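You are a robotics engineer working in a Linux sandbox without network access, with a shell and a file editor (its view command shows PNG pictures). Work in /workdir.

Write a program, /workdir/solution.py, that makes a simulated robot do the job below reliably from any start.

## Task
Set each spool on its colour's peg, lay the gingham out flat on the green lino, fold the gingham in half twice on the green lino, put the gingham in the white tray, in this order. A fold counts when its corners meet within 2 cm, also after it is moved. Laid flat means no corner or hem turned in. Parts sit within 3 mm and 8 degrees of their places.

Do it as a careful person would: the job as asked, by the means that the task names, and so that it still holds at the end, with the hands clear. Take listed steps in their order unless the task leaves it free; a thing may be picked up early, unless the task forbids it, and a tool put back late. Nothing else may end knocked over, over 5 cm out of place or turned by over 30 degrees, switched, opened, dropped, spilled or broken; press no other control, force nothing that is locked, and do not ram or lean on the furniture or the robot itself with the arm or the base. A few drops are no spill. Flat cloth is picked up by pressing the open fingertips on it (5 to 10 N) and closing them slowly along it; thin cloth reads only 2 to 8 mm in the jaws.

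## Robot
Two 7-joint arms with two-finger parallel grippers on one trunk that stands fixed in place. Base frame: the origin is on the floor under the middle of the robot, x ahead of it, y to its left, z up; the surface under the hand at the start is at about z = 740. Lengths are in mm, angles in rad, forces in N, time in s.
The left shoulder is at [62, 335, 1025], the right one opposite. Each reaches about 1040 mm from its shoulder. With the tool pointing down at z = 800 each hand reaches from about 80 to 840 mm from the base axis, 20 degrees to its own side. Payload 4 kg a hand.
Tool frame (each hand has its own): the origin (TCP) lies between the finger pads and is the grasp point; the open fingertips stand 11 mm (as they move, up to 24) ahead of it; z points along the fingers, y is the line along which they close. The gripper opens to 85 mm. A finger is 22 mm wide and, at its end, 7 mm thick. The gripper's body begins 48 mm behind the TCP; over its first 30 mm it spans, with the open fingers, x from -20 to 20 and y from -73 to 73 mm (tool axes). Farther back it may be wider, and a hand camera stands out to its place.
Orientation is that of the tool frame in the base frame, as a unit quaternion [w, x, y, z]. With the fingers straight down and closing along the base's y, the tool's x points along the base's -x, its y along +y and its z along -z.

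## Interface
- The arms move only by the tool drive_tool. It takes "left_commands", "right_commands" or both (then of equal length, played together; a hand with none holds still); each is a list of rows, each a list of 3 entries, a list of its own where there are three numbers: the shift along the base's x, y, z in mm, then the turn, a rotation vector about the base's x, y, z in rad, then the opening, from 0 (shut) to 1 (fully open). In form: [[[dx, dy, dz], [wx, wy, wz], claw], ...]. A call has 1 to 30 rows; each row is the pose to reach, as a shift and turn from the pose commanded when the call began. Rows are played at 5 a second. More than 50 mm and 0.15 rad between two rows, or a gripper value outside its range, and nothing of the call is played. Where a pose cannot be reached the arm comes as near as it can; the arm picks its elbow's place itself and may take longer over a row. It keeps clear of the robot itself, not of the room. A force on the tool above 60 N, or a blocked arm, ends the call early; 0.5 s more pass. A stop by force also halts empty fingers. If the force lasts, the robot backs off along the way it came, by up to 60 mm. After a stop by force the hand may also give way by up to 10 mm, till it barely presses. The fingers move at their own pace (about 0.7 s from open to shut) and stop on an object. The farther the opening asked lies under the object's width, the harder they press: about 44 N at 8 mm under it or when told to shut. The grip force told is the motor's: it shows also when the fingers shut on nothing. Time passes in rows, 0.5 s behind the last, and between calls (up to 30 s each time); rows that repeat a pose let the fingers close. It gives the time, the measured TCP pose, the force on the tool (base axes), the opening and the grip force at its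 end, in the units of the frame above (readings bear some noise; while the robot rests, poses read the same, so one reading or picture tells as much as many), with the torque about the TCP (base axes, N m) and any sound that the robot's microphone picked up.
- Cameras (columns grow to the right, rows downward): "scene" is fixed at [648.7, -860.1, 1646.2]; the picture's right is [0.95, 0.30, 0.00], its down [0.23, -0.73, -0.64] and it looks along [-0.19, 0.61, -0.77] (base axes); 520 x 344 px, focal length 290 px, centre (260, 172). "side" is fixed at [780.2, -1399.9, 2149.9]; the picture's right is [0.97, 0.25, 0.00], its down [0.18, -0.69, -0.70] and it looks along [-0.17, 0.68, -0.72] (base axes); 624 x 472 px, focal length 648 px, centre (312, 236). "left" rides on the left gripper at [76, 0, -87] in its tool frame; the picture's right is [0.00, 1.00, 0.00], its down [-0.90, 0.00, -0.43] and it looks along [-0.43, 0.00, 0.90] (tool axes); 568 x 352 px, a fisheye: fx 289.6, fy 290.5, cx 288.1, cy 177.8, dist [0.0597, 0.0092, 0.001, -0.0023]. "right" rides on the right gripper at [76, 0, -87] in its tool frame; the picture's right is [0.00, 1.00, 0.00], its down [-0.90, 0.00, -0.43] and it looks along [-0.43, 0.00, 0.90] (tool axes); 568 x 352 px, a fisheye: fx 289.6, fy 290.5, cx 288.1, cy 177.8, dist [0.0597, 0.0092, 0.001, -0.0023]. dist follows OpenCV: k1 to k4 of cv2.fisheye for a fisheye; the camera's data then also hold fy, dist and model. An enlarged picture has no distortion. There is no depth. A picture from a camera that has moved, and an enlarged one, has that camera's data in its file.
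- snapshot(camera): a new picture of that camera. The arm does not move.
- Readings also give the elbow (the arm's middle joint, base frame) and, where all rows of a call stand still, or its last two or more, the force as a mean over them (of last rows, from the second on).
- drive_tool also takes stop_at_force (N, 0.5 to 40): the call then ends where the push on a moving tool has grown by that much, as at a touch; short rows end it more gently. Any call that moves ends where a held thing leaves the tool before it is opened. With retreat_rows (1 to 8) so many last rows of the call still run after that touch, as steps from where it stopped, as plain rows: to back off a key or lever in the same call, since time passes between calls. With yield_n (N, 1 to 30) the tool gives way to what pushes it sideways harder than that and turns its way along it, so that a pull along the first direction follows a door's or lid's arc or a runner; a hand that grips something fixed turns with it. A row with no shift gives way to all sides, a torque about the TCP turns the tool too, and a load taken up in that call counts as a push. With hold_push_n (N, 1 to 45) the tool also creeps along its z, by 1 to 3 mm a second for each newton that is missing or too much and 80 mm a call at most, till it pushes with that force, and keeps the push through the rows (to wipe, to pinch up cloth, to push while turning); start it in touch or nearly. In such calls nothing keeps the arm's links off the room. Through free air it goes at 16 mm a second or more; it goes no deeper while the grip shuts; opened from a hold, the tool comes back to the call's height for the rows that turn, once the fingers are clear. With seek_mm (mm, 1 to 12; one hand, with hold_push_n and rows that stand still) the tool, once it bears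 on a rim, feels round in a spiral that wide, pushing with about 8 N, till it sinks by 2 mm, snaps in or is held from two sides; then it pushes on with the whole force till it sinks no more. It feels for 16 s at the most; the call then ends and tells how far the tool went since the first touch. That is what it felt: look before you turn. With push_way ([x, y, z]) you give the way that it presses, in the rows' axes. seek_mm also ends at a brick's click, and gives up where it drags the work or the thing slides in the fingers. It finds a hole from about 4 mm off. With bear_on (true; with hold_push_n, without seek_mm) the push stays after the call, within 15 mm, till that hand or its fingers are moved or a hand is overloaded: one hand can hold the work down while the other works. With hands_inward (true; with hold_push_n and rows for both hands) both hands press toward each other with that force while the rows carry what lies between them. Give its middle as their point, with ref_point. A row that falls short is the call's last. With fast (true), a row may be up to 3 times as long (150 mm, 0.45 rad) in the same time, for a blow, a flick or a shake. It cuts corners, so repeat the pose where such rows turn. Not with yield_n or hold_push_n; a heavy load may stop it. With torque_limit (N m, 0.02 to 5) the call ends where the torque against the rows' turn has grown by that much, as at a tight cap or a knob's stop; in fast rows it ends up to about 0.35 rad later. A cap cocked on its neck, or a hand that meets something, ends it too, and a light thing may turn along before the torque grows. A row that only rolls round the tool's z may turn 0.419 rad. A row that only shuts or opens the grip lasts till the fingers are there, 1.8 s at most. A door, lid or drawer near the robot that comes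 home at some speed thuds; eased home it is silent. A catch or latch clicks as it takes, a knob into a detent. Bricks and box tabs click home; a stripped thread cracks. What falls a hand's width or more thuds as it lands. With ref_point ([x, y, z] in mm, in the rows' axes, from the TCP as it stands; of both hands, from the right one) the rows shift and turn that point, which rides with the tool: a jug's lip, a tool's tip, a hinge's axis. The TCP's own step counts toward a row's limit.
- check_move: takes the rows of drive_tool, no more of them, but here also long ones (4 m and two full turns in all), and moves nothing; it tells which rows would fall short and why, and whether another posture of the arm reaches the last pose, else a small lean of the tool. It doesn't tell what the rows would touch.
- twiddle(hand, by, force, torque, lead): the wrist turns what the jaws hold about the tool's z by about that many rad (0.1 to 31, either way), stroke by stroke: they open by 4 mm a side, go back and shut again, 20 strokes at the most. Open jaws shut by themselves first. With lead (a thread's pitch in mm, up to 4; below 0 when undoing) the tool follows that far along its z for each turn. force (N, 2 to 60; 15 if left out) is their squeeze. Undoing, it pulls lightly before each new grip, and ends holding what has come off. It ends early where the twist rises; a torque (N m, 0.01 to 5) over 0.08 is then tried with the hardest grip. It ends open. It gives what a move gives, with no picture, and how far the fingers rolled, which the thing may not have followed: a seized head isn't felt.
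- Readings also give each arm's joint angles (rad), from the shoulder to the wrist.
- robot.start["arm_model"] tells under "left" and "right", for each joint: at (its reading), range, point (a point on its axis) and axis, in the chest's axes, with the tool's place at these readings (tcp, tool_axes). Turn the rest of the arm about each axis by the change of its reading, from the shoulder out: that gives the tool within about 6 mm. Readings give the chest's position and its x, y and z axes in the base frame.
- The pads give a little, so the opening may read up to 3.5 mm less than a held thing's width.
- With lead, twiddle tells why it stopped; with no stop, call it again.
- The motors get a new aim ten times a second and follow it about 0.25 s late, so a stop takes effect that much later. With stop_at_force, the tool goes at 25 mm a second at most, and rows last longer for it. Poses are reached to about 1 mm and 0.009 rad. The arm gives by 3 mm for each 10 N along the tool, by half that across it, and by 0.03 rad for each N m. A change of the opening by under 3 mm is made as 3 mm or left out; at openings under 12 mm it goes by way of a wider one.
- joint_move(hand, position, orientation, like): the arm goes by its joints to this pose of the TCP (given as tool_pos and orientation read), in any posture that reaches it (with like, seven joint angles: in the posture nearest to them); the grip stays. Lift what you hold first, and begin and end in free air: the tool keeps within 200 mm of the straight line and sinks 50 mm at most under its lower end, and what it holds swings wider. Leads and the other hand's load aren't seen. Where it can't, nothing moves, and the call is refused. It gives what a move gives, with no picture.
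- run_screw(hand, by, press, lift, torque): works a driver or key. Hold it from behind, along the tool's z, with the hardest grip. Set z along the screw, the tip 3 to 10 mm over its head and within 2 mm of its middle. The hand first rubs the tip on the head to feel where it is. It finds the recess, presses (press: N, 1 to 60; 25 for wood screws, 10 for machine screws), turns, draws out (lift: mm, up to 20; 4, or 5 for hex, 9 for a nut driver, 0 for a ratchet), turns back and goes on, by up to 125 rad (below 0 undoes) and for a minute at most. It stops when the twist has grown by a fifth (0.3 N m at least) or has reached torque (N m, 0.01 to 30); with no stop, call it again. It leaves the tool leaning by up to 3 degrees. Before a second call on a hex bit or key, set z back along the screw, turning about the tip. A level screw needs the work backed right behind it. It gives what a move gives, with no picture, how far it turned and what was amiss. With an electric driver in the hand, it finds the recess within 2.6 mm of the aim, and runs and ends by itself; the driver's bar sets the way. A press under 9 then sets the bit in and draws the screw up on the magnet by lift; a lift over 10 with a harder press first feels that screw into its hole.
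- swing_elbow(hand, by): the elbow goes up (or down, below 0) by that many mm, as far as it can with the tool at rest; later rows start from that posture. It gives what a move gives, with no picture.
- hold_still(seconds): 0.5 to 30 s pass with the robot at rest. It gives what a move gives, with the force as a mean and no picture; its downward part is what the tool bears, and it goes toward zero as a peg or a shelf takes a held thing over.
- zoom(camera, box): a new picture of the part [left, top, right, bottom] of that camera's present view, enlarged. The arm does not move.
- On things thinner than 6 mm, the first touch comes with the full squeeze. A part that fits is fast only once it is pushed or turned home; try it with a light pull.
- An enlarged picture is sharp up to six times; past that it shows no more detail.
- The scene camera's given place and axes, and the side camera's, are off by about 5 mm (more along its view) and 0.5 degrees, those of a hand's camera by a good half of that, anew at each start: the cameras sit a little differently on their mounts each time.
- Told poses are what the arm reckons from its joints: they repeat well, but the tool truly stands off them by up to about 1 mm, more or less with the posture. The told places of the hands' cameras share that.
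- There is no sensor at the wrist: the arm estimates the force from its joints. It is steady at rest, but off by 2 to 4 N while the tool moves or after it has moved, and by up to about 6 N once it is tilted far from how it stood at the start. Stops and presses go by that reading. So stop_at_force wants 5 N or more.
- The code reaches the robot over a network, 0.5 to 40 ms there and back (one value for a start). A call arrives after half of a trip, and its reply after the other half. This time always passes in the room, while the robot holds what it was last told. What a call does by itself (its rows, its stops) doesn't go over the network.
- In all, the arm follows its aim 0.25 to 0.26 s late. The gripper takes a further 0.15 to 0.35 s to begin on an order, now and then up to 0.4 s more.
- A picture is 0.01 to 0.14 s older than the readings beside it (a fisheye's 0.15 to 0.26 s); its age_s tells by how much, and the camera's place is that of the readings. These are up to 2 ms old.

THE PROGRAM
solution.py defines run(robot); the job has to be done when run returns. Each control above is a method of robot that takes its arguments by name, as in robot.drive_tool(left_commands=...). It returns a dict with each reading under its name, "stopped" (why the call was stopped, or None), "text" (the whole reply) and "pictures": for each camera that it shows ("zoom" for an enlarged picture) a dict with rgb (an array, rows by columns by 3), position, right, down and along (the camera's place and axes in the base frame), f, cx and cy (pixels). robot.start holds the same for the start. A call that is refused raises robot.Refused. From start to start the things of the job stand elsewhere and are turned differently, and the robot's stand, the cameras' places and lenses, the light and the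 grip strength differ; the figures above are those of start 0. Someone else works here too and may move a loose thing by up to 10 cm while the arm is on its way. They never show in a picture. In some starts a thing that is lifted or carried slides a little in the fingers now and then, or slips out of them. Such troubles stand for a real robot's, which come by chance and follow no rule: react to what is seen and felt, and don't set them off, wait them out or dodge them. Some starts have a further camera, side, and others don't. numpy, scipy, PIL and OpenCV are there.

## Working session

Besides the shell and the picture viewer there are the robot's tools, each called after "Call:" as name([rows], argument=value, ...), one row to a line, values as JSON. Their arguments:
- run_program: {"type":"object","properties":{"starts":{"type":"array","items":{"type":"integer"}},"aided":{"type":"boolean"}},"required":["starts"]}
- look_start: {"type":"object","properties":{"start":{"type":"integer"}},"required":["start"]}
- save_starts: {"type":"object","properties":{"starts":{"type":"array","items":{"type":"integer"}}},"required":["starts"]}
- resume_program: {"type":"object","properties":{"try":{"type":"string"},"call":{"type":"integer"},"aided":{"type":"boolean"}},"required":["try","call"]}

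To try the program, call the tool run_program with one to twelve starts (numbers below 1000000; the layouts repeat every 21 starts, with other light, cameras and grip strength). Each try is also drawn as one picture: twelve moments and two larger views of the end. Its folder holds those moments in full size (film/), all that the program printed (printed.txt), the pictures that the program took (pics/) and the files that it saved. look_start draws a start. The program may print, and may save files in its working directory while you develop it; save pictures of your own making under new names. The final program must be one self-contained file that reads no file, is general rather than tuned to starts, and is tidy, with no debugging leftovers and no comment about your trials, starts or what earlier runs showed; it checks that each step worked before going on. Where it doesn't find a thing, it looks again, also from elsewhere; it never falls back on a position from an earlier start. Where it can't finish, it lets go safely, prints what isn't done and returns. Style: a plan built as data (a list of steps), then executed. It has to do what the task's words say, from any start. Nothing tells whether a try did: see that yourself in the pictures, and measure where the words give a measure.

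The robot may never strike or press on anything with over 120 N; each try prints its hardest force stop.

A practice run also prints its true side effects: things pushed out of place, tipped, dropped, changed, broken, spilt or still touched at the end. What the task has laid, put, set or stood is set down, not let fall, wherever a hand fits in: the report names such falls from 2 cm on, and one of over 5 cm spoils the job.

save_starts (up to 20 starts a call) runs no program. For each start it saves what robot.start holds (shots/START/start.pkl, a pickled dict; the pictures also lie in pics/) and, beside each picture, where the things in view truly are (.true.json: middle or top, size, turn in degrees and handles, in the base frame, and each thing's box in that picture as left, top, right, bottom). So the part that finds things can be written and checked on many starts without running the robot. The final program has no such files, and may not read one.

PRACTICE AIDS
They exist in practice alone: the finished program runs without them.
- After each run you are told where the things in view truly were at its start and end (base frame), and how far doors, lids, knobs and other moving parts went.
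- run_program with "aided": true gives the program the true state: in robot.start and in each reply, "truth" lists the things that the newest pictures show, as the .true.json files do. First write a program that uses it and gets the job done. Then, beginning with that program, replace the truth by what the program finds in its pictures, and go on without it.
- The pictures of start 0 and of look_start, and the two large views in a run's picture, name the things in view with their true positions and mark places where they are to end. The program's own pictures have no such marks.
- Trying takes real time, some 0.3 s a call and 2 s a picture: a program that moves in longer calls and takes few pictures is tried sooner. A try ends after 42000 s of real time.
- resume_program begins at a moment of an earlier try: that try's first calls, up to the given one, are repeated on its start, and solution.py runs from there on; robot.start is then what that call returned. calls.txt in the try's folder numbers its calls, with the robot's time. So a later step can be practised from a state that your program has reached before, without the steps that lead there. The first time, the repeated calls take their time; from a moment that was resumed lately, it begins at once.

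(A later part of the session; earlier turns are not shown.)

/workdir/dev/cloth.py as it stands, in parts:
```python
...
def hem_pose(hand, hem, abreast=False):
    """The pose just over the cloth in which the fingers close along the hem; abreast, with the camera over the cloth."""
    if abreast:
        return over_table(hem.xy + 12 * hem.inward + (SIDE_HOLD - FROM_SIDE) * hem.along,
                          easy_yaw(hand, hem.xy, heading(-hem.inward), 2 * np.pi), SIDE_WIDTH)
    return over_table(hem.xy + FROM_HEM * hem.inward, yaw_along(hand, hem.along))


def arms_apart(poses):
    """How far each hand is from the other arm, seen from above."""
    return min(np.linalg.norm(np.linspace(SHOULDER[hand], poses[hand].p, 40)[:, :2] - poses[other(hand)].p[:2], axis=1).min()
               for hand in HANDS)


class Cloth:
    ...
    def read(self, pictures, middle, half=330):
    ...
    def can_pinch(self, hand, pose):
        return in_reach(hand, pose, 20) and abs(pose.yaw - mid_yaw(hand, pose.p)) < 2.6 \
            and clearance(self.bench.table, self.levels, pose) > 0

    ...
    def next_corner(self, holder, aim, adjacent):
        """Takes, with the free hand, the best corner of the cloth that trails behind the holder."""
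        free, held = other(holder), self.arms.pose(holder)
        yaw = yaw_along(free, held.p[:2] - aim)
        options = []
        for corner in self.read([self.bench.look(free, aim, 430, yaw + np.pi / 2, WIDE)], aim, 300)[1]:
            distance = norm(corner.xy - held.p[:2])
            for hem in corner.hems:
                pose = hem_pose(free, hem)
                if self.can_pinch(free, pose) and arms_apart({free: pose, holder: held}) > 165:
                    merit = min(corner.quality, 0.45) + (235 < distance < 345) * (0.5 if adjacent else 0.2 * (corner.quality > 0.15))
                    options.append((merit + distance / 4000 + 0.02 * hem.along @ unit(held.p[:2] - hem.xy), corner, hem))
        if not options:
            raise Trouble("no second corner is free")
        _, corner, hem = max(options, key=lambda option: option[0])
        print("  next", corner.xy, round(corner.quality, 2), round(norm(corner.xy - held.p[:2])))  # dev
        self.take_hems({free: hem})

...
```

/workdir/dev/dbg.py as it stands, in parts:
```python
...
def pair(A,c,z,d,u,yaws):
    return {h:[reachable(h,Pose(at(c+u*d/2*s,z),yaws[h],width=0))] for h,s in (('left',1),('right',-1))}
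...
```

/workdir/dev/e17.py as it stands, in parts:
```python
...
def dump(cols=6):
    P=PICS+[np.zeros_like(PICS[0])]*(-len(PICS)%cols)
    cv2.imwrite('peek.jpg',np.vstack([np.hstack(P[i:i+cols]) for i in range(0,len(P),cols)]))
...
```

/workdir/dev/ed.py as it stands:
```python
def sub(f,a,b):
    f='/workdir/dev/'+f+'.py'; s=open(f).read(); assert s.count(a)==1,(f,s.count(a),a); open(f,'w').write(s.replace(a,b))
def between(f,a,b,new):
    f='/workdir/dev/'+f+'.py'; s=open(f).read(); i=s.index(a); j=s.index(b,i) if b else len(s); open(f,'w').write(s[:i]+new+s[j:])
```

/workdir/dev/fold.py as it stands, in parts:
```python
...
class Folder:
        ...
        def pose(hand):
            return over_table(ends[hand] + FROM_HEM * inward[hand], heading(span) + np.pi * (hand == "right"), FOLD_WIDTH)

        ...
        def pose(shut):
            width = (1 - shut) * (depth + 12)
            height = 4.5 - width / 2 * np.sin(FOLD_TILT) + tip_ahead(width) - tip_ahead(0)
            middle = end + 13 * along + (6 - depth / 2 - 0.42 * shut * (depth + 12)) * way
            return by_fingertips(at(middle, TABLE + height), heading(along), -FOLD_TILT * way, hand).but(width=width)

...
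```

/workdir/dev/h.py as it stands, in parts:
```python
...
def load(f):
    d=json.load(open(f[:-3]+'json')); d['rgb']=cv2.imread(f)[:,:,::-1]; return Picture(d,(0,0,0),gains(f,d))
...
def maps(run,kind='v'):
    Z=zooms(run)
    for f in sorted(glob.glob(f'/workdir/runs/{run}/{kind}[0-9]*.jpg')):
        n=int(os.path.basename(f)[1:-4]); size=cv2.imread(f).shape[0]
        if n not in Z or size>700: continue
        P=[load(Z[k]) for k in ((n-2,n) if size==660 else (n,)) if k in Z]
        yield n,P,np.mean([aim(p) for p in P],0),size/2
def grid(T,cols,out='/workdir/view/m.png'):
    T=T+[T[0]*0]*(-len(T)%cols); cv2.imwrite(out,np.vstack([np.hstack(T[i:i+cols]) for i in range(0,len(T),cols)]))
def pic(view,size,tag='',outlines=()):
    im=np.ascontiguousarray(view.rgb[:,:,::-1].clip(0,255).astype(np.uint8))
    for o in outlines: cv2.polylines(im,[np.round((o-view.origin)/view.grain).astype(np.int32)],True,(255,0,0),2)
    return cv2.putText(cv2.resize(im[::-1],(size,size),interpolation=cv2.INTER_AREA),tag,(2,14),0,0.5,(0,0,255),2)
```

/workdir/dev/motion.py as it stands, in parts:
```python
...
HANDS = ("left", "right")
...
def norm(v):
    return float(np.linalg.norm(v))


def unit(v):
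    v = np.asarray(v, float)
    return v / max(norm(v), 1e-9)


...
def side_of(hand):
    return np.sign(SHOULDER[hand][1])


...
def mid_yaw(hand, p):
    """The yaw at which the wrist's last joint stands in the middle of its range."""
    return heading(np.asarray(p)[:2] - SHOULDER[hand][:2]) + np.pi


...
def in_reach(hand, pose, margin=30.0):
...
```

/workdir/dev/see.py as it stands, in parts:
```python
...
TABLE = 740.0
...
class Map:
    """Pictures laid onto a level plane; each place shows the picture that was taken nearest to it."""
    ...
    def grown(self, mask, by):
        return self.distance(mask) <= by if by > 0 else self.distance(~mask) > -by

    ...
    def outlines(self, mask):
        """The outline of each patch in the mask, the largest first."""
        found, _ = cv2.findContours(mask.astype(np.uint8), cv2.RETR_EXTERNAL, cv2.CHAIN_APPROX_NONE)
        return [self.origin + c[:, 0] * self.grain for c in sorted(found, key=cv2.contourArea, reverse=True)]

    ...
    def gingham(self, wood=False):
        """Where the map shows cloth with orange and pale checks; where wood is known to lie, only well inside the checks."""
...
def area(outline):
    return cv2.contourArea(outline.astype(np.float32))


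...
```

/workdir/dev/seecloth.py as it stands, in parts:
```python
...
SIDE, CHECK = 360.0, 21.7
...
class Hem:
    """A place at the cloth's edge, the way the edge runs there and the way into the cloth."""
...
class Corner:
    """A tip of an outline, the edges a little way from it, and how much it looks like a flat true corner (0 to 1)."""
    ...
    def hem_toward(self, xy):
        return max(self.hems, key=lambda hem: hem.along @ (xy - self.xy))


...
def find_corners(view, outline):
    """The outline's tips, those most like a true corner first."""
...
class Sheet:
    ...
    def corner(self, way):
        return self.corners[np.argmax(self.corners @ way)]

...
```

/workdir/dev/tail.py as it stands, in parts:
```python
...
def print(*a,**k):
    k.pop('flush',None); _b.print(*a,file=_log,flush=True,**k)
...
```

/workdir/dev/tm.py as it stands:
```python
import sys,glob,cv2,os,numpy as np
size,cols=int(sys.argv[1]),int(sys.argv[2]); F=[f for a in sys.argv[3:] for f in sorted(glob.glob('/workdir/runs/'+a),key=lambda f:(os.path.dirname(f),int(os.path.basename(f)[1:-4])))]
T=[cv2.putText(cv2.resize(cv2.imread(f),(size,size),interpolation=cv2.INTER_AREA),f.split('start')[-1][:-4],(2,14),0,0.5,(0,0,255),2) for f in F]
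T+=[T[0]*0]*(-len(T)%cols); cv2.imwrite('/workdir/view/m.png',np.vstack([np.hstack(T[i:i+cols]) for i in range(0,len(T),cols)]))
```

```bash
cd /workdir && cat dev/seecloth.py && cat dev/h.py
```

```text
# ---------------------------------------------------------------- finding the cloth

SIDE, CHECK = 360.0, 21.7
FROM_SIDE, FROM_HEM = 45.0, 10.0


class Hem:
    """A place at the cloth's edge, the way the edge runs there and the way into the cloth."""

    def __init__(self, xy, along, inward):
        self.xy, self.along, self.inward = xy, along, inward


class Corner:
    """A tip of an outline, the edges a little way from it, and how much it looks like a flat true corner (0 to 1)."""

    def __init__(self, xy, hems, quality):
        self.xy, self.hems, self.quality = xy, hems, quality

    def hem_toward(self, xy):
        return max(self.hems, key=lambda hem: hem.along @ (xy - self.xy))


def evenly(outline):
    """The outline as smooth points a millimetre apart, counterclockwise."""
    closed = np.vstack([outline, outline[:1]])
    closed[:-1] = np.mean([np.roll(outline, k, 0) for k in range(-2, 3)], 0)
    closed[-1] = closed[0]
    run = np.concatenate([[0], np.cumsum(np.linalg.norm(np.diff(closed, axis=0), axis=1))])
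    points = np.column_stack([np.interp(np.arange(0, run[-1]), run, closed[:, i]) for i in (0, 1)])
    return points if cv2.contourArea(points.astype(np.float32), oriented=True) > 0 else points[::-1]


def fit_edge(points):
    """The middle of the points, the way they run and how far they stray from that line."""
    middle = points.mean(0)
    _, spread, axes = np.linalg.svd(points - middle, full_matrices=False)
    return middle, axes[0] * np.sign(axes[0] @ (points[-1] - points[0])), spread[1] / np.sqrt(len(points))


def crossing(a, e, b, f):
    """Where the line through a along e meets the line through b along f."""
    return a + e * np.linalg.lstsq(np.column_stack([e, -f]), b - a, rcond=None)[0][0]


def tint_at(view, places):
    tint = view.at(np.log(view.rgb[..., 0] / view.rgb[..., 2]), places)
    return tint - tint.mean()


def checks_along(view, xy, edges):
    """The share of the pattern at a corner that is made up of stripes along its two edges."""
    places = lattice(*[np.arange(3, 44)] * 2)
    tint = tint_at(view, xy + places @ np.array(edges))
    powers = [max(abs(np.mean(tint * np.exp(2j * np.pi * places[:, i] / (CHECK * k)))) ** 2 for k in (0.89, 0.945, 1))
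              for i in (0, 1)]
    return 4 * np.sqrt(powers[0] * powers[1]) / max(tint.var(), 1e-4)


def stripes(view, xy, way, inward, depth):
    """The stripes that run inward from this place, as a wave along that way: 1j if one begins there, -1j if one ends."""
    places = lattice(np.linspace(-CHECK, CHECK, 44, endpoint=False), np.arange(4, depth))
    return np.mean(tint_at(view, xy + places @ np.array([way, inward])) * np.exp(2j * np.pi * places[:, 0] / CHECK))


def find_corners(view, outline):
    """The outline's tips, those most like a true corner first."""
    points = evenly(outline)
    ahead, behind = (np.roll(points, k, 0) - points for k in (-22, 22))
    angle = np.arctan2(ahead[:, 0] * behind[:, 1] - ahead[:, 1] * behind[:, 0], np.sum(ahead * behind, 1)) % (2 * np.pi)
    sharpest = np.min([np.roll(angle, k) for k in range(-22, 23)], 0)
    corners = []
    for i in np.flatnonzero((angle <= sharpest) & (angle < 2.4)):
        def edges(first, last):
            return [fit_edge(points[(i + s * np.arange(first, last)) % len(points)]) for s in (1, -1)]

        (a, e, stray_e), (b, f, stray_f) = edges(7, 44)
        meet = crossing(a, e, b, f)
        blunt = np.linalg.norm(points - meet, axis=1).min()
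        xy = meet if blunt < 7 else points[i]
        shape = np.exp(-(e @ f / 0.45) ** 2 - (max(stray_e, stray_f) / 2.5) ** 2 - (max(blunt - 2.5, 0) / 5) ** 2)
        beside = lattice([-9], np.arange(-9, 30, 3))
        free = view.at(view.seen & (view.warmth < 0.11), xy + np.vstack([beside, beside[:, ::-1]]) @ np.array([e, f]))
        hems = [Hem(middle + way * (FROM_SIDE - (middle - xy) @ way), way, s * across(way))
                for s, (middle, way, _) in zip((1, -1), edges(20, 75))]
        corners.append(Corner(xy, hems, shape * free.mean() ** 2 * checks_along(view, xy, (e, f))))
    return sorted(corners, key=lambda corner: -corner.quality)


class Sheet:
    """The four-sided figure that fits an outline, and how far the outline falls short of it."""

    def __init__(self, outline):
        points = evenly(outline)
        corners = cv2.boxPoints(cv2.minAreaRect(points.astype(np.float32))).astype(float)
        corners = np.array(sorted(corners, key=lambda corner: heading(corner - points.mean(0))))
        for band in (40, 15, 8):
            lines = []
            for a, b in zip(corners, np.roll(corners, -1, 0)):
                along, inside = (points - a) @ (b - a) / norm(b - a) ** 2, (points - a) @ across(unit(b - a))
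                near = (abs(along - 0.5) < 0.42) & (abs(inside) < band)
                lines.append(fit_edge(points[near])[:2] if near.sum() > 30 else (a, unit(b - a)))
            corners = np.array([crossing(*lines[i - 1], *lines[i]) for i in range(4)])
        self.corners, self.middle, self.area = corners, corners.mean(0), area(outline)
        self.sides = np.linalg.norm(np.roll(corners, -1, 0) - corners, axis=1)
        rims = [np.linspace(corners[i - 1], corners[i], 80) for i in range(4)]
        self.flaw = -min(cv2.pointPolygonTest(points.astype(np.float32), tuple(p), True) for p in np.vstack(rims))

    def is_open(self):
        return self.sides.min() > SIDE - 50 and self.area > 0.92 * SIDE ** 2 and self.flaw < 45

    def is_whole(self):
        return self.sides.min() > SIDE - 12

    def is_flat(self):
        skew = np.ptp(np.linalg.norm(self.corners[:2] - self.corners[2:], axis=1))
        return self.is_whole() and self.flaw < 9 and skew < 15 and 0.995 < self.area / SIDE ** 2 < 1.1

    def corner(self, way):
        return self.corners[np.argmax(self.corners @ way)]

    def edge_middles(self, way):
        """The middles of the four edges, counterclockwise from the one that lies that way."""
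        middles = (self.corners + np.roll(self.corners, -1, 0)) / 2
        return np.roll(middles, -np.argmax(middles @ way), 0)

    def extent(self, way):
        """The lengths of the two sides that run most nearly that way."""
        first = np.argmax((np.roll(self.corners, -1, 0) - self.corners) @ way / self.sides)
        return self.sides[[first, first - 2]]


class Ear:
    """A corner seen from close by: how much of it is cut off, where the crease lies and the way into the cloth there."""

    def __init__(self, outline, corner, ways):
        points, lines = evenly(outline), []
        for way in ways:
            near = (abs((points - corner) @ way - 100) < 45) & (abs((points - corner) @ across(way)) < 12)
            middle, run = fit_edge(points[near])[:2] if near.sum() > 50 else (corner, way)
            lines.append((middle, unit(run * (run @ way))))
        self.tip, self.diagonal = crossing(*lines[0], *lines[1]), unit(sum(ways))
        self.cut = -cv2.pointPolygonTest(points.astype(np.float32), tuple(self.tip), True)
        inside = (points - self.tip) @ np.linalg.inv([way for _, way in lines])
        crease = points[(inside.min(1) > 2.5) & (inside.max(1) < 12 + 2.5 * self.cut)]
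        middle, run = fit_edge(crease)[:2] if len(crease) > 8 else (self.tip + self.cut * self.diagonal, across(self.diagonal))
        self.inward = unit(across(run) * (across(run) @ self.diagonal))
        self.xy = self.tip + self.inward * ((middle - self.tip) @ self.inward)
import sys,json,glob,cv2,os,re,numpy as np
FIT=[]; src=''.join(open(f'/workdir/dev/{n}.py').read() for n in 'motion see seecloth bench spools tray cloth fold'.split()); exec(src)
np.set_printoptions(precision=2,suppress=True,linewidth=170)
def load(f):
    d=json.load(open(f[:-3]+'json')); d['rgb']=cv2.imread(f)[:,:,::-1]; return Picture(d,(0,0,0),gains(f,d))
def gains(f,d): return white_balance(d['rgb'])
def zooms(run):
    C=[int(l.split()[0]) for l in open(f'/workdir/runs/{run}/calls.txt') if l.rstrip().endswith('zoom')]
    F=sorted(glob.glob(f'/workdir/runs/{run}/pics/*zoom.png'),key=lambda f:int(os.path.basename(f)[:-9]))
    return dict(zip(C[-len(F):],F))
def aim(p): return p.onto(p.eye+100*(p.axes[2]+p.axes[1]*(284-p.centre[1])/p.f),TABLE)
def maps(run,kind='v'):
    Z=zooms(run)
    for f in sorted(glob.glob(f'/workdir/runs/{run}/{kind}[0-9]*.jpg')):
        n=int(os.path.basename(f)[1:-4]); size=cv2.imread(f).shape[0]
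        if n not in Z or size>700: continue
        P=[load(Z[k]) for k in ((n-2,n) if size==660 else (n,)) if k in Z]
        yield n,P,np.mean([aim(p) for p in P],0),size/2
def grid(T,cols,out='/workdir/view/m.png'):
    T=T+[T[0]*0]*(-len(T)%cols); cv2.imwrite(out,np.vstack([np.hstack(T[i:i+cols]) for i in range(0,len(T),cols)]))
def pic(view,size,tag='',outlines=()):
    im=np.ascontiguousarray(view.rgb[:,:,::-1].clip(0,255).astype(np.uint8))
    for o in outlines: cv2.polylines(im,[np.round((o-view.origin)/view.grain).astype(np.int32)],True,(255,0,0),2)
    return cv2.putText(cv2.resize(im[::-1],(size,size),interpolation=cv2.INTER_AREA),tag,(2,14),0,0.5,(0,0,255),2)
```

```bash
cd /workdir && cat dev/plan.py && cat dev/final.py && cat dev/all.sh && cat dev/t17.py && cat dev/vz.py
```

```text
# ---------------------------------------------------------------- the plan

Step = collections.namedtuple("Step", "name act let_go steps_back tries")


def make_plan(bench):
    spools, tray = Spools(bench), Tray(bench)
    cloth = Cloth(bench, spools, tray)
    folder = Folder(cloth, tray)
    return [
        Step("look the table over", bench.get_ready, bench.go_home, 0, 3),
        Step("set each spool on its peg", spools.set_all, spools.recover, 0, 4),
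        Step("make room on the lino", cloth.make_room, cloth.let_go, 0, 3),
        Step("lay the gingham out flat", cloth.lay_flat, cloth.let_go, 0, 8),
        Step("fold the gingham in half", folder.fold_once, cloth.let_go, 1, 6),
        Step("make sure of the first fold", folder.check_strip, cloth.let_go, 2, 6),
        Step("fold it in half again", folder.fold_twice, cloth.let_go, 1, 8),
        Step("make sure of the second fold", folder.check_square, cloth.let_go, 4, 6),
        Step("put the gingham in the tray", folder.put_away, cloth.let_go, 1, 8),
        Step("make sure that it lies folded in the tray", folder.check_tray, cloth.let_go, 6, 6),
        Step("make sure that the spools are still on their pegs", spools.set_all, spools.recover, 0, 3),
        Step("take the hands clear", bench.go_home, bench.go_home, 0, 2),
    ]


def run(robot):
    bench = Bench(robot)
    plan, done, failures = make_plan(bench), 0, collections.Counter()
    plan = dev_plan(robot, plan)  # dev
    while done < len(plan):
        step = plan[done]
        try:
            print(stamp(), "==", step.name)  # dev
            step.act()
            done += 1
        except Exception as trouble:
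            print(_tb.format_exc()[-500:]) if not isinstance(trouble, Trouble) else 0  # dev
            print(f"could not {step.name}: {trouble}")
            with contextlib.suppress(Trouble, robot.Refused):
                step.let_go()
            failures[step.name] += 1
            done -= step.steps_back
            if failures[step.name] >= step.tries or bench.is_late():
                print("not done:", "; ".join(left.name for left in plan[done:]))
                return
    print("the job is done")
import re,ast
src=''.join(open(f'/workdir/dev/{n}.py').read() for n in 'motion see seecloth bench spools tray cloth fold plan'.split())
src=''.join(l for l in src.splitlines(True) if not l.rstrip().endswith('# dev'))
src='"""Sets the spools on their pegs, lays the gingham flat, folds it twice and puts it in the white tray."""\n'+re.sub(r'\n{4,}','\n\n\n',src)
open('/workdir/solution.py','w').write(src)
tree=ast.parse(src); import builtins
stores={n.id for n in ast.walk(tree) if isinstance(n,ast.Name) and isinstance(n.ctx,ast.Store)}|{n.name for n in ast.walk(tree) if isinstance(n,(ast.FunctionDef,ast.ClassDef))}|{n.arg for n in ast.walk(tree) if isinstance(n,ast.arg)}
loads={n.id for n in ast.walk(tree) if isinstance(n,ast.Name) and isinstance(n.ctx,ast.Load)}
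al={n.attr for n in ast.walk(tree) if isinstance(n,ast.Attribute) and isinstance(n.ctx,ast.Load)}; ast_={n.attr for n in ast.walk(tree) if isinstance(n,ast.Attribute) and isinstance(n.ctx,ast.Store)}
print('undefined',loads-stores-set(dir(builtins))); print('unused',stores-loads-al, ast_-al)
L=src.split('\n'); print(len(L),'lines; longest',max(map(len,L)),'; >130:',sum(len(l)>130 for l in L))
print([l.strip() for l in L if 'print(' in l or re.search(r'#(?! ---)',l)])
#!/bin/bash
/workdir/dev/mk.sh motion see seecloth bench spools tray cloth fold plan log clog x full "$@"
import glob,re,sys
for f in sorted(sum([glob.glob(f'/workdir/runs/{r}_*/log.txt') for r in sys.argv[1:]],[])):
    L=open(f).read().split('\n'); out=[]; last=''; t0=None
    for i,l in enumerate(L):
        m=re.match(r'\[\d+ t(\d+)',l); t=int(m[1]) if m else t
        if '== lay the' in l: t0=t; out.append('{')
        if '== fold the' in l and t0: out.append(f'}}{t-t0}s'); t0=None
        if not t0: continue
        if ' see ' in l: last=l
        if l.startswith('  next'):
            x,y,q,d=[float(v) for v in re.findall(r'-?\d+\.?\d*',l)]; c=[c for c in eval(last[last.index('see')+4:last.rindex(']')+1]) if abs(c[0][0]-x)<2]
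            out.append(f"n{q*100:.0f}"+('' if c and c[0][2]<25 else 'X' if c else '?'))
        if ' trailed' in l: out.append('t')
        if ' heap' in l: out.append('H')
        if ' laid ' in l: out.append('s'+l.split()[-1][1:])
        if 'smoothed' in l: out.append('L'+l.split()[-1].lstrip('0'))
        if 'ear left' in l: out.append('e')
        if 'looking again' in l: out.append('!'+l.split()[3][:4])
    print(f.split('/')[-2][-3:],' '.join(out))
# usage: vz.py size cols run:call,call ...
exec(open('/workdir/dev/h.py').read())
size,cols=int(sys.argv[1]),int(sys.argv[2]); T=[]
for a in sys.argv[3:]:
    run,cs=a.split(':'); run=os.path.basename(glob.glob('/workdir/runs/'+run)[0]); Z=zooms(run)
    for c in cs.split(','):
        if '-' in c: lo,hi=map(int,c.split('-')); ks=[k for k in Z if lo<=k<=hi]
        else: ks=[min(Z,key=lambda k:abs(k-int(c)))]
        for k in ks: T.append(cv2.putText(cv2.resize(cv2.imread(Z[k]),(size,size),interpolation=cv2.INTER_AREA),f'{run[9:]}:{k}',(2,14),0,0.5,(0,0,255),2))
grid(T,cols); print(len(T))
```

```bash
cd /workdir && python3 dev/t17.py 244 && ls runs/244_start211/*.jpg | xargs -n1 basename | tr '\n' ' ' && grep -n -E "^\[2[2-6][0-9] " runs/244_start211/log.txt | cut -c1-260
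```

```text
210 { H t n57X !row t n11 s.47 n13X s.36 n77 s.64 L.97 e L.99 }381s
211 { H t n83 t n80 s.38 n78 s.72 !miss !miss t n4? s.6 t n31X s.66 L.64 !miss t n47X s.56 L.62 !miss t n80 s.37 n9X s.39 n1? s.36 n10 !is t H t n61X t n43X s.6 L.66 L.65 t n2? s.5 t n1? s.4 n5X
212 { t n77 s.42 n82 s.57 t n1? s.67 L.89 L.97 }344s
213 { H t n43 t n83 s.42 n78 s.83 L1.0 }248s
214 { H t !corn t t n13 !miss t t n67 s.47 n72 s.79 L.99 }335s
216 { !is t n59 s.44 n82 s.73 L.99 }250s
217 { t n33X s.77 L.98 }172s
218 { H t n77 t n72 s.41 n80 s.85 e L1.0 e L1.0 e L.99 }468s
219 { t n79 s.41 n83 !is t t n0? s.43 n19 s.76 L.98 }303s
220 { H t n0? t n46 s.48 L.98 }195s
222 { t n43 s.43 n74 s.33 !miss t n6X s.51 L.95 e L1.0 }375s
228 { H t n64X t n62 s.34 n83 s.76 L1.0 }236s
c192.jpg c209.jpg c224.jpg c245.jpg c247.jpg c269.jpg c271.jpg c294.jpg c308.jpg c326.jpg c339.jpg c356.jpg c358.jpg c378.jpg c380.jpg c403.jpg c416.jpg c433.jpg c435.jpg c455.jpg c457.jpg c480.jpg c494.jpg c509.jpg c524.jpg c539.jpg c577.jpg c593.jpg c610.jpg c612.jpg c632.jpg c634.jpg c655.jpg c668.jpg c686.jpg c699.jpg c714.jpg v170.jpg v180.jpg v189.jpg v206.jpg v221.jpg v242.jpg v266.jpg v290.jpg v305.jpg v322.jpg v336.jpg v353.jpg v375.jpg v399.jpg v413.jpg v430.jpg v452.jpg v476.jpg v491.jpg v506.jpg v521.jpg v536.jpg v560.jpg v574.jpg v590.jpg v607.jpg v629.jpg v651.jpg v665.jpg v682.jpg v696.jpg v711.jpg 38:[221 t367] see [([452, 57], 0.78, 5), ([575, 197], 0.12, 117)] 0.46
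40:[224 t371]  close [([455, 58], 0.77, 3)] 
41:[228 t379] pinched l[671, 278, 799] w2.8 r[491, 85, 789] w2.3 [[708, -174, 741], [482, 87, 741], [681, 270, 752], [537, 82, 743]] 0.44
43:[230 t385] taut l[205, 157, 1126] w2.8 r[205, -118, 1126] w2.3 [[217, -141, 787], [198, -119, 1075], [217, 147, 1082], [209, 172, 872]] 0.12
44:[231 t391] laid l[672, 154, 799] w2.8 r[672, -116, 799] w2.3 [[394, -173, 742], [662, -117, 751], [677, 150, 751], [471, 151, 741]] 0.72
45:[233 t393] released [[393, -173, 742], [649, -126, 742], [672, 141, 753], [471, 151, 741]] 0.77
46:[233 t393] untwist left [3.018, -1.159, 2.046, 0.99, 0.963, 1.445, -0.728]
47:[234 t394]   NOT OK {'left': (array([ 672.,  154., 1000.]), 3.15, array([0., 0.]), array([672., 155., 983.]), 3.15, [3.063, -1.129, 1.689, 0.737, 1.185, 1.819, -0.682])} None ['left hand out of reach, approached as far as the arm can: row 4 (row 4: joint 1 
48:[242 t417] see [([390, -179], 0.74, 7), ([723, 143], 0.06, 51), ([686, -172], 0.04, 59)] 0.77
50:[245 t421]  close [([598, 172], 0.04, 80)] 
51:[247 t422]  close [([393, -176], 0.8, 3)] 
52:[251 t432] pinched l[462, 164, 792] w0.5 r[422, -163, 791] w2.3 [[421, -172, 752], [631, -131, 742], [662, 137, 752], [466, 150, 741]] 0.72
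54:[266 t454] see [([386, -177], 0.75, 8), ([715, 142], 0.11, 53), ([421, 157], 0.06, 41), ([670, -174], 0.05, 58)] 0.74
56:[269 t458]  close [([423, 157], 0.05, 40)] 
```

```bash
cd /workdir && python3 dev/tm.py 400 4 '244_start211/v242.jpg' '244_start211/v266.jpg' '244_start211/v290.jpg' '244_start211/v353.jpg' '244_start211/v375.jpg' '244_start211/v430.jpg' '244_start211/v452.jpg' '244_start211/v607.jpg' '244_start211/v629.jpg' '244_start211/v651.jpg' '244_start211/v682.jpg' '244_start211/v711.jpg'
```

```text
(no output)
```

View /workdir/view/m.png

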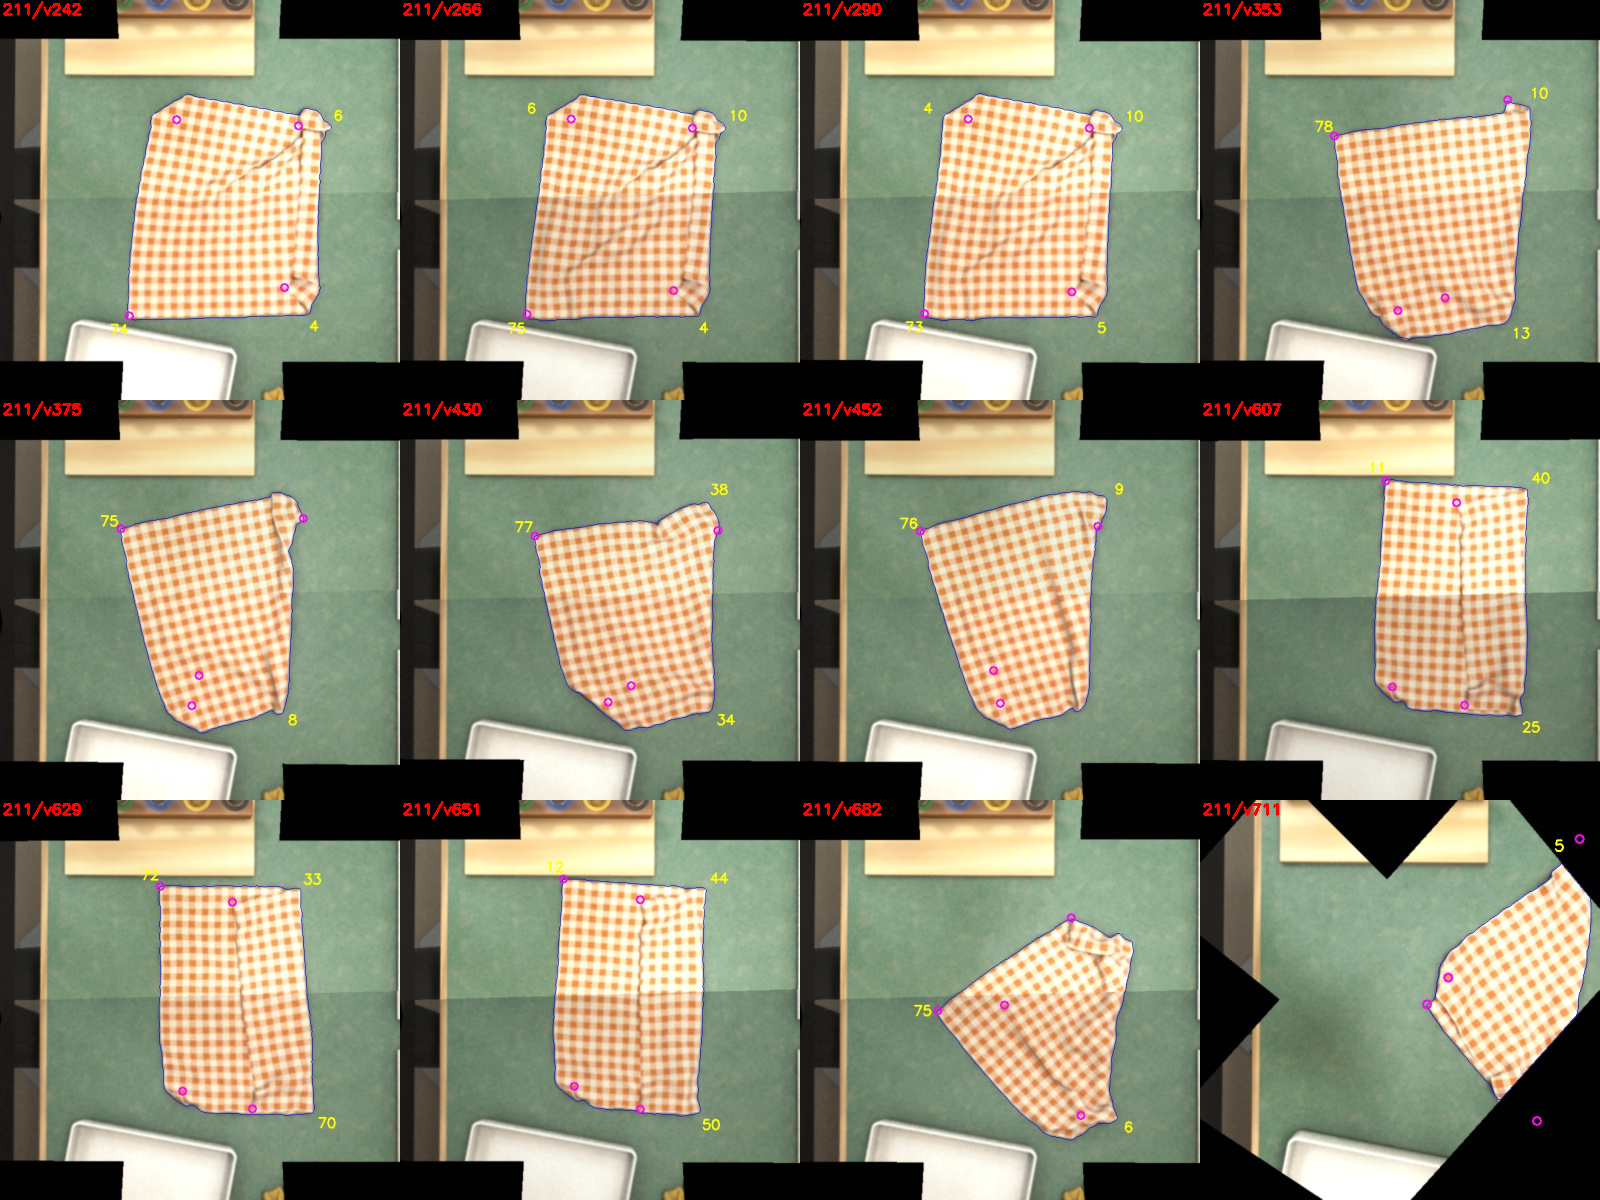

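```bash
cd /workdir && cat > dev/t18.py <<'E'
exec(open('/workdir/dev/h.py').read())
import pickle
D=[]
for r in sorted(glob.glob('runs/244_*')+glob.glob('runs/237_*')+glob.glob('runs/227_*')):
    run=os.path.basename(r)
    for n,P,mid,half in maps(run):
        if half!=330 or len(P)<2: continue
        view=Map(P,TABLE+2,mid,half)
        wood=view.grown(view.grown(~view.lino & ~view.grown(view.gingham(),20),-3),4)
        o=view.outlines(view.gingham(wood))
        if not o: continue
        D.append((run,n,o[0],[(c.xy,c.quality,[(h.xy,h.along,h.inward) for h in c.hems]) for c in find_corners(view,o[0])],pic(view,330,f'{run[9:]}:{n}'),view.origin))
pickle.dump(D,open('dev/pairs.pkl','wb')); print(len(D))
E
time python3 dev/t18.py
```

```text
282
real	1m3.153s
user	1m0.951s
sys	0m1.816s
```

```bash
cd /workdir && cat > dev/t19.py <<'E'
exec(open('/workdir/dev/h.py').read())
import pickle
D=pickle.load(open('dev/pairs.pkl','rb'))
ok=lambda hand,pose: in_reach(hand, pose, 20) and abs(pose.yaw - mid_yaw(hand, pose.p)) < 2.6
def old(outline,corners,way):
    pairs, open_share = [], area(outline) / SIDE ** 2
    for left, right in itertools.permutations(corners, 2):
        line, front = left.xy - right.xy, (left.hem_toward(right.xy), right.hem_toward(left.xy))
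        hems = {hand: corner.hems[corner.hems[0] is hem] for hand, corner, hem in zip(HANDS, (left, right), front)}
        shared = min(-front[0].along @ unit(line), front[1].along @ unit(line), front[0].inward @ front[1].inward) > 0.85
        square = min(-side_of(hand) * hem.inward @ unit(line) for hand, hem in hems.items()) > 0.7
        quality = min(left.quality, right.quality)
        if shared and square and 270 < norm(line) < SIDE + 25 and unit(line)[1] > 0.6 and (quality > 0.2 or open_share > 0.65) \
                and all(ok(hand, hem_pose(hand, hem, True)) for hand, hem in hems.items()):
            pairs.append((quality + min(norm(line), SIDE) / 200 + 0.3 * way * front[0].inward[0], hems))
    return max(pairs, key=lambda pair: pair[0])[1] if pairs else None
def new(outline,corners,way):
    pairs, open_share = [], area(outline) / SIDE ** 2
    for left, right in itertools.permutations(corners, 2):
        line, front = left.xy - right.xy, (left.hem_toward(right.xy), right.hem_toward(left.xy))
        hems = {hand: corner.hems[corner.hems[0] is hem] for hand, corner, hem in zip(HANDS, (left, right), front)}
        worse, better = sorted((left.quality, right.quality))
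        shared = min(-front[0].along @ unit(line), front[1].along @ unit(line), front[0].inward @ front[1].inward)
        square = min(-side_of(hand) * hem.inward @ unit(line) for hand, hem in hems.items())
        fits = (shared > 0.85 and square > 0.7) or (better > 0.5 and shared > 0.5 and square > 0.92)
        if fits and 270 < norm(line) < SIDE + 25 and unit(line)[1] > 0.6 and (worse > 0.2 or open_share > 0.65) \
                and all(ok(hand, hem_pose(hand, hem, True)) for hand, hem in hems.items()):
            pairs.append((worse + 2 * min(square, 0.96) + min(norm(line), SIDE) / 200 + 0.3 * way * hems["left"].along[0], hems))
    return max(pairs, key=lambda pair: pair[0])[1] if pairs else None
T=[]
for run,n,o,cs,im,org in D:
    C=[Corner(xy,[Hem(*h) for h in hs],q) for xy,q,hs in cs]
    if area(o)<0.55*SIDE**2: continue
    a,b=old(o,C,1),new(o,C,1)
    if (a is None)!=(b is None) or a and any(a[h] is not b[h] for h in HANDS):
        im=im.copy()
        for p,col in ((a,(0,0,255)),(b,(255,0,0))):
            for h in (p or {}).values():
                f=lambda q:(int((q[0]-org[0])/2),int(330-(q[1]-org[1])/2))
                cv2.line(im,f(h.xy+12*h.inward-32*h.along),f(h.xy+12*h.inward+3*h.along),col,5 if col[0]==0 else 2)
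        T.append(im)
print(len(T)); grid(T[:20],5)
E
python3 dev/t19.py
```

```text
6
```

View /workdir/view/m.png

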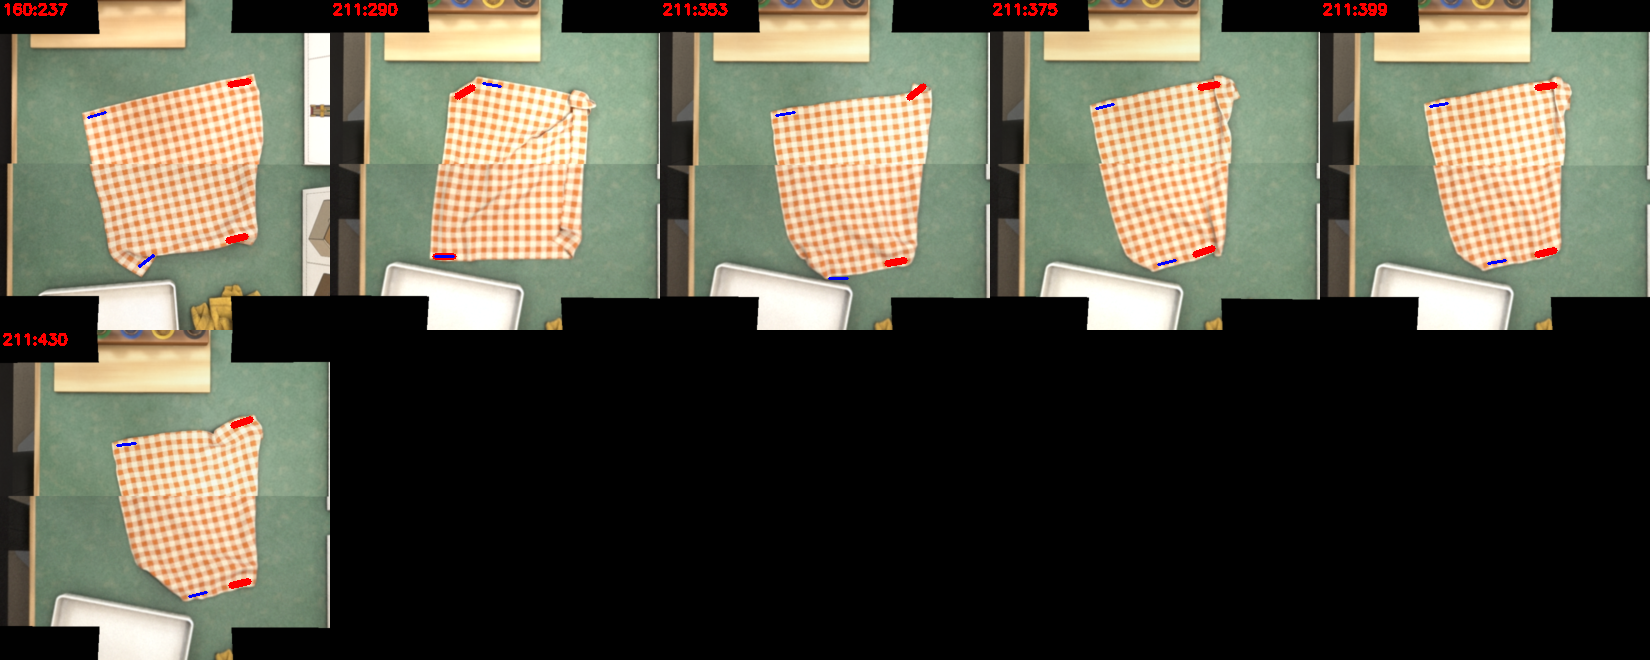

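```bash
cd /workdir && python3 - <<'E'
exec(open('dev/ed.py').read())
sub('seecloth','''    """A tip of an outline, the edges a little way from it, and how much it looks like a flat true corner (0 to 1)."""

    def __init__(self, xy, hems, quality):
        self.xy, self.hems, self.quality = xy, hems, quality
''','''    """A tip of an outline, its angle, the edges near it, and how much it looks like a flat true corner (0 to 1)."""

    def __init__(self, xy, angle, hems, quality):
        self.xy, self.angle, self.hems, self.quality = xy, angle, hems, quality
''')
sub('seecloth','(angle < 2.4))','(angle < 2.6))')
sub('seecloth','Corner(xy, hems, shape','Corner(xy, angle[i], hems, shape')
sub('cloth','if self.can_pinch(free, pose) and arms_apart(','if corner.angle < 2.4 and self.can_pinch(free, pose) and arms_apart(')
E
grep -n "Corner(\|find_corners\|\.read(" dev/{cloth,fold,tray,seecloth}.py | cut -c1-170
sed -i 's/(c.xy,c.quality,/(c.xy,c.angle,c.quality,/' dev/t18.py; python3 dev/t18.py
sed -i 's/Corner(xy,\[Hem(\*h) for h in hs\],q) for xy,q,hs in cs\]/Corner(xy,an,[Hem(*h) for h in hs],q) for xy,an,q,hs in cs]/; s/old(o,C,1)/old(o,[c for c in C if c.angle<2.4],1)/; s/and square > 0.92)/and min(square, hems["left"].along @ hems["right"].along) > 0.92)/' dev/t19.py; python3 dev/t19.py
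```

```text
dev/cloth.py:95:        corners = find_corners(view, outlines[0])
dev/cloth.py:101:        return self.read(self.bench.look_with_both([middle + [0, 115 * side_of(h)] for h in HANDS], 470), middle)
dev/cloth.py:110:        return self.read(self.bench.overview, (540, -85), np.array([400, 640]))
dev/cloth.py:161:            found = [h for c in self.read([self.bench.picture(hand)], hem.xy, 130)[1] for h in c.hems
dev/cloth.py:312:        for corner in self.read([self.bench.look(free, aim, 430, yaw + np.pi / 2, WIDE)], aim, 300)[1]:
dev/cloth.py:379:        ear = Ear(self.read([picture], corner + 70 * diagonal, 115)[0], corner, ways)
dev/fold.py:178:        corner = max(find_corners(view, outlines[0]) if outlines else [], key=lambda corner: corner.xy.sum(), default=None)
dev/seecloth.py:68:def find_corners(view, outline):
dev/seecloth.py:88:        corners.append(Corner(xy, angle[i], hems, shape * free.mean() ** 2 * checks_along(view, xy, (e, f))))
282
16
```

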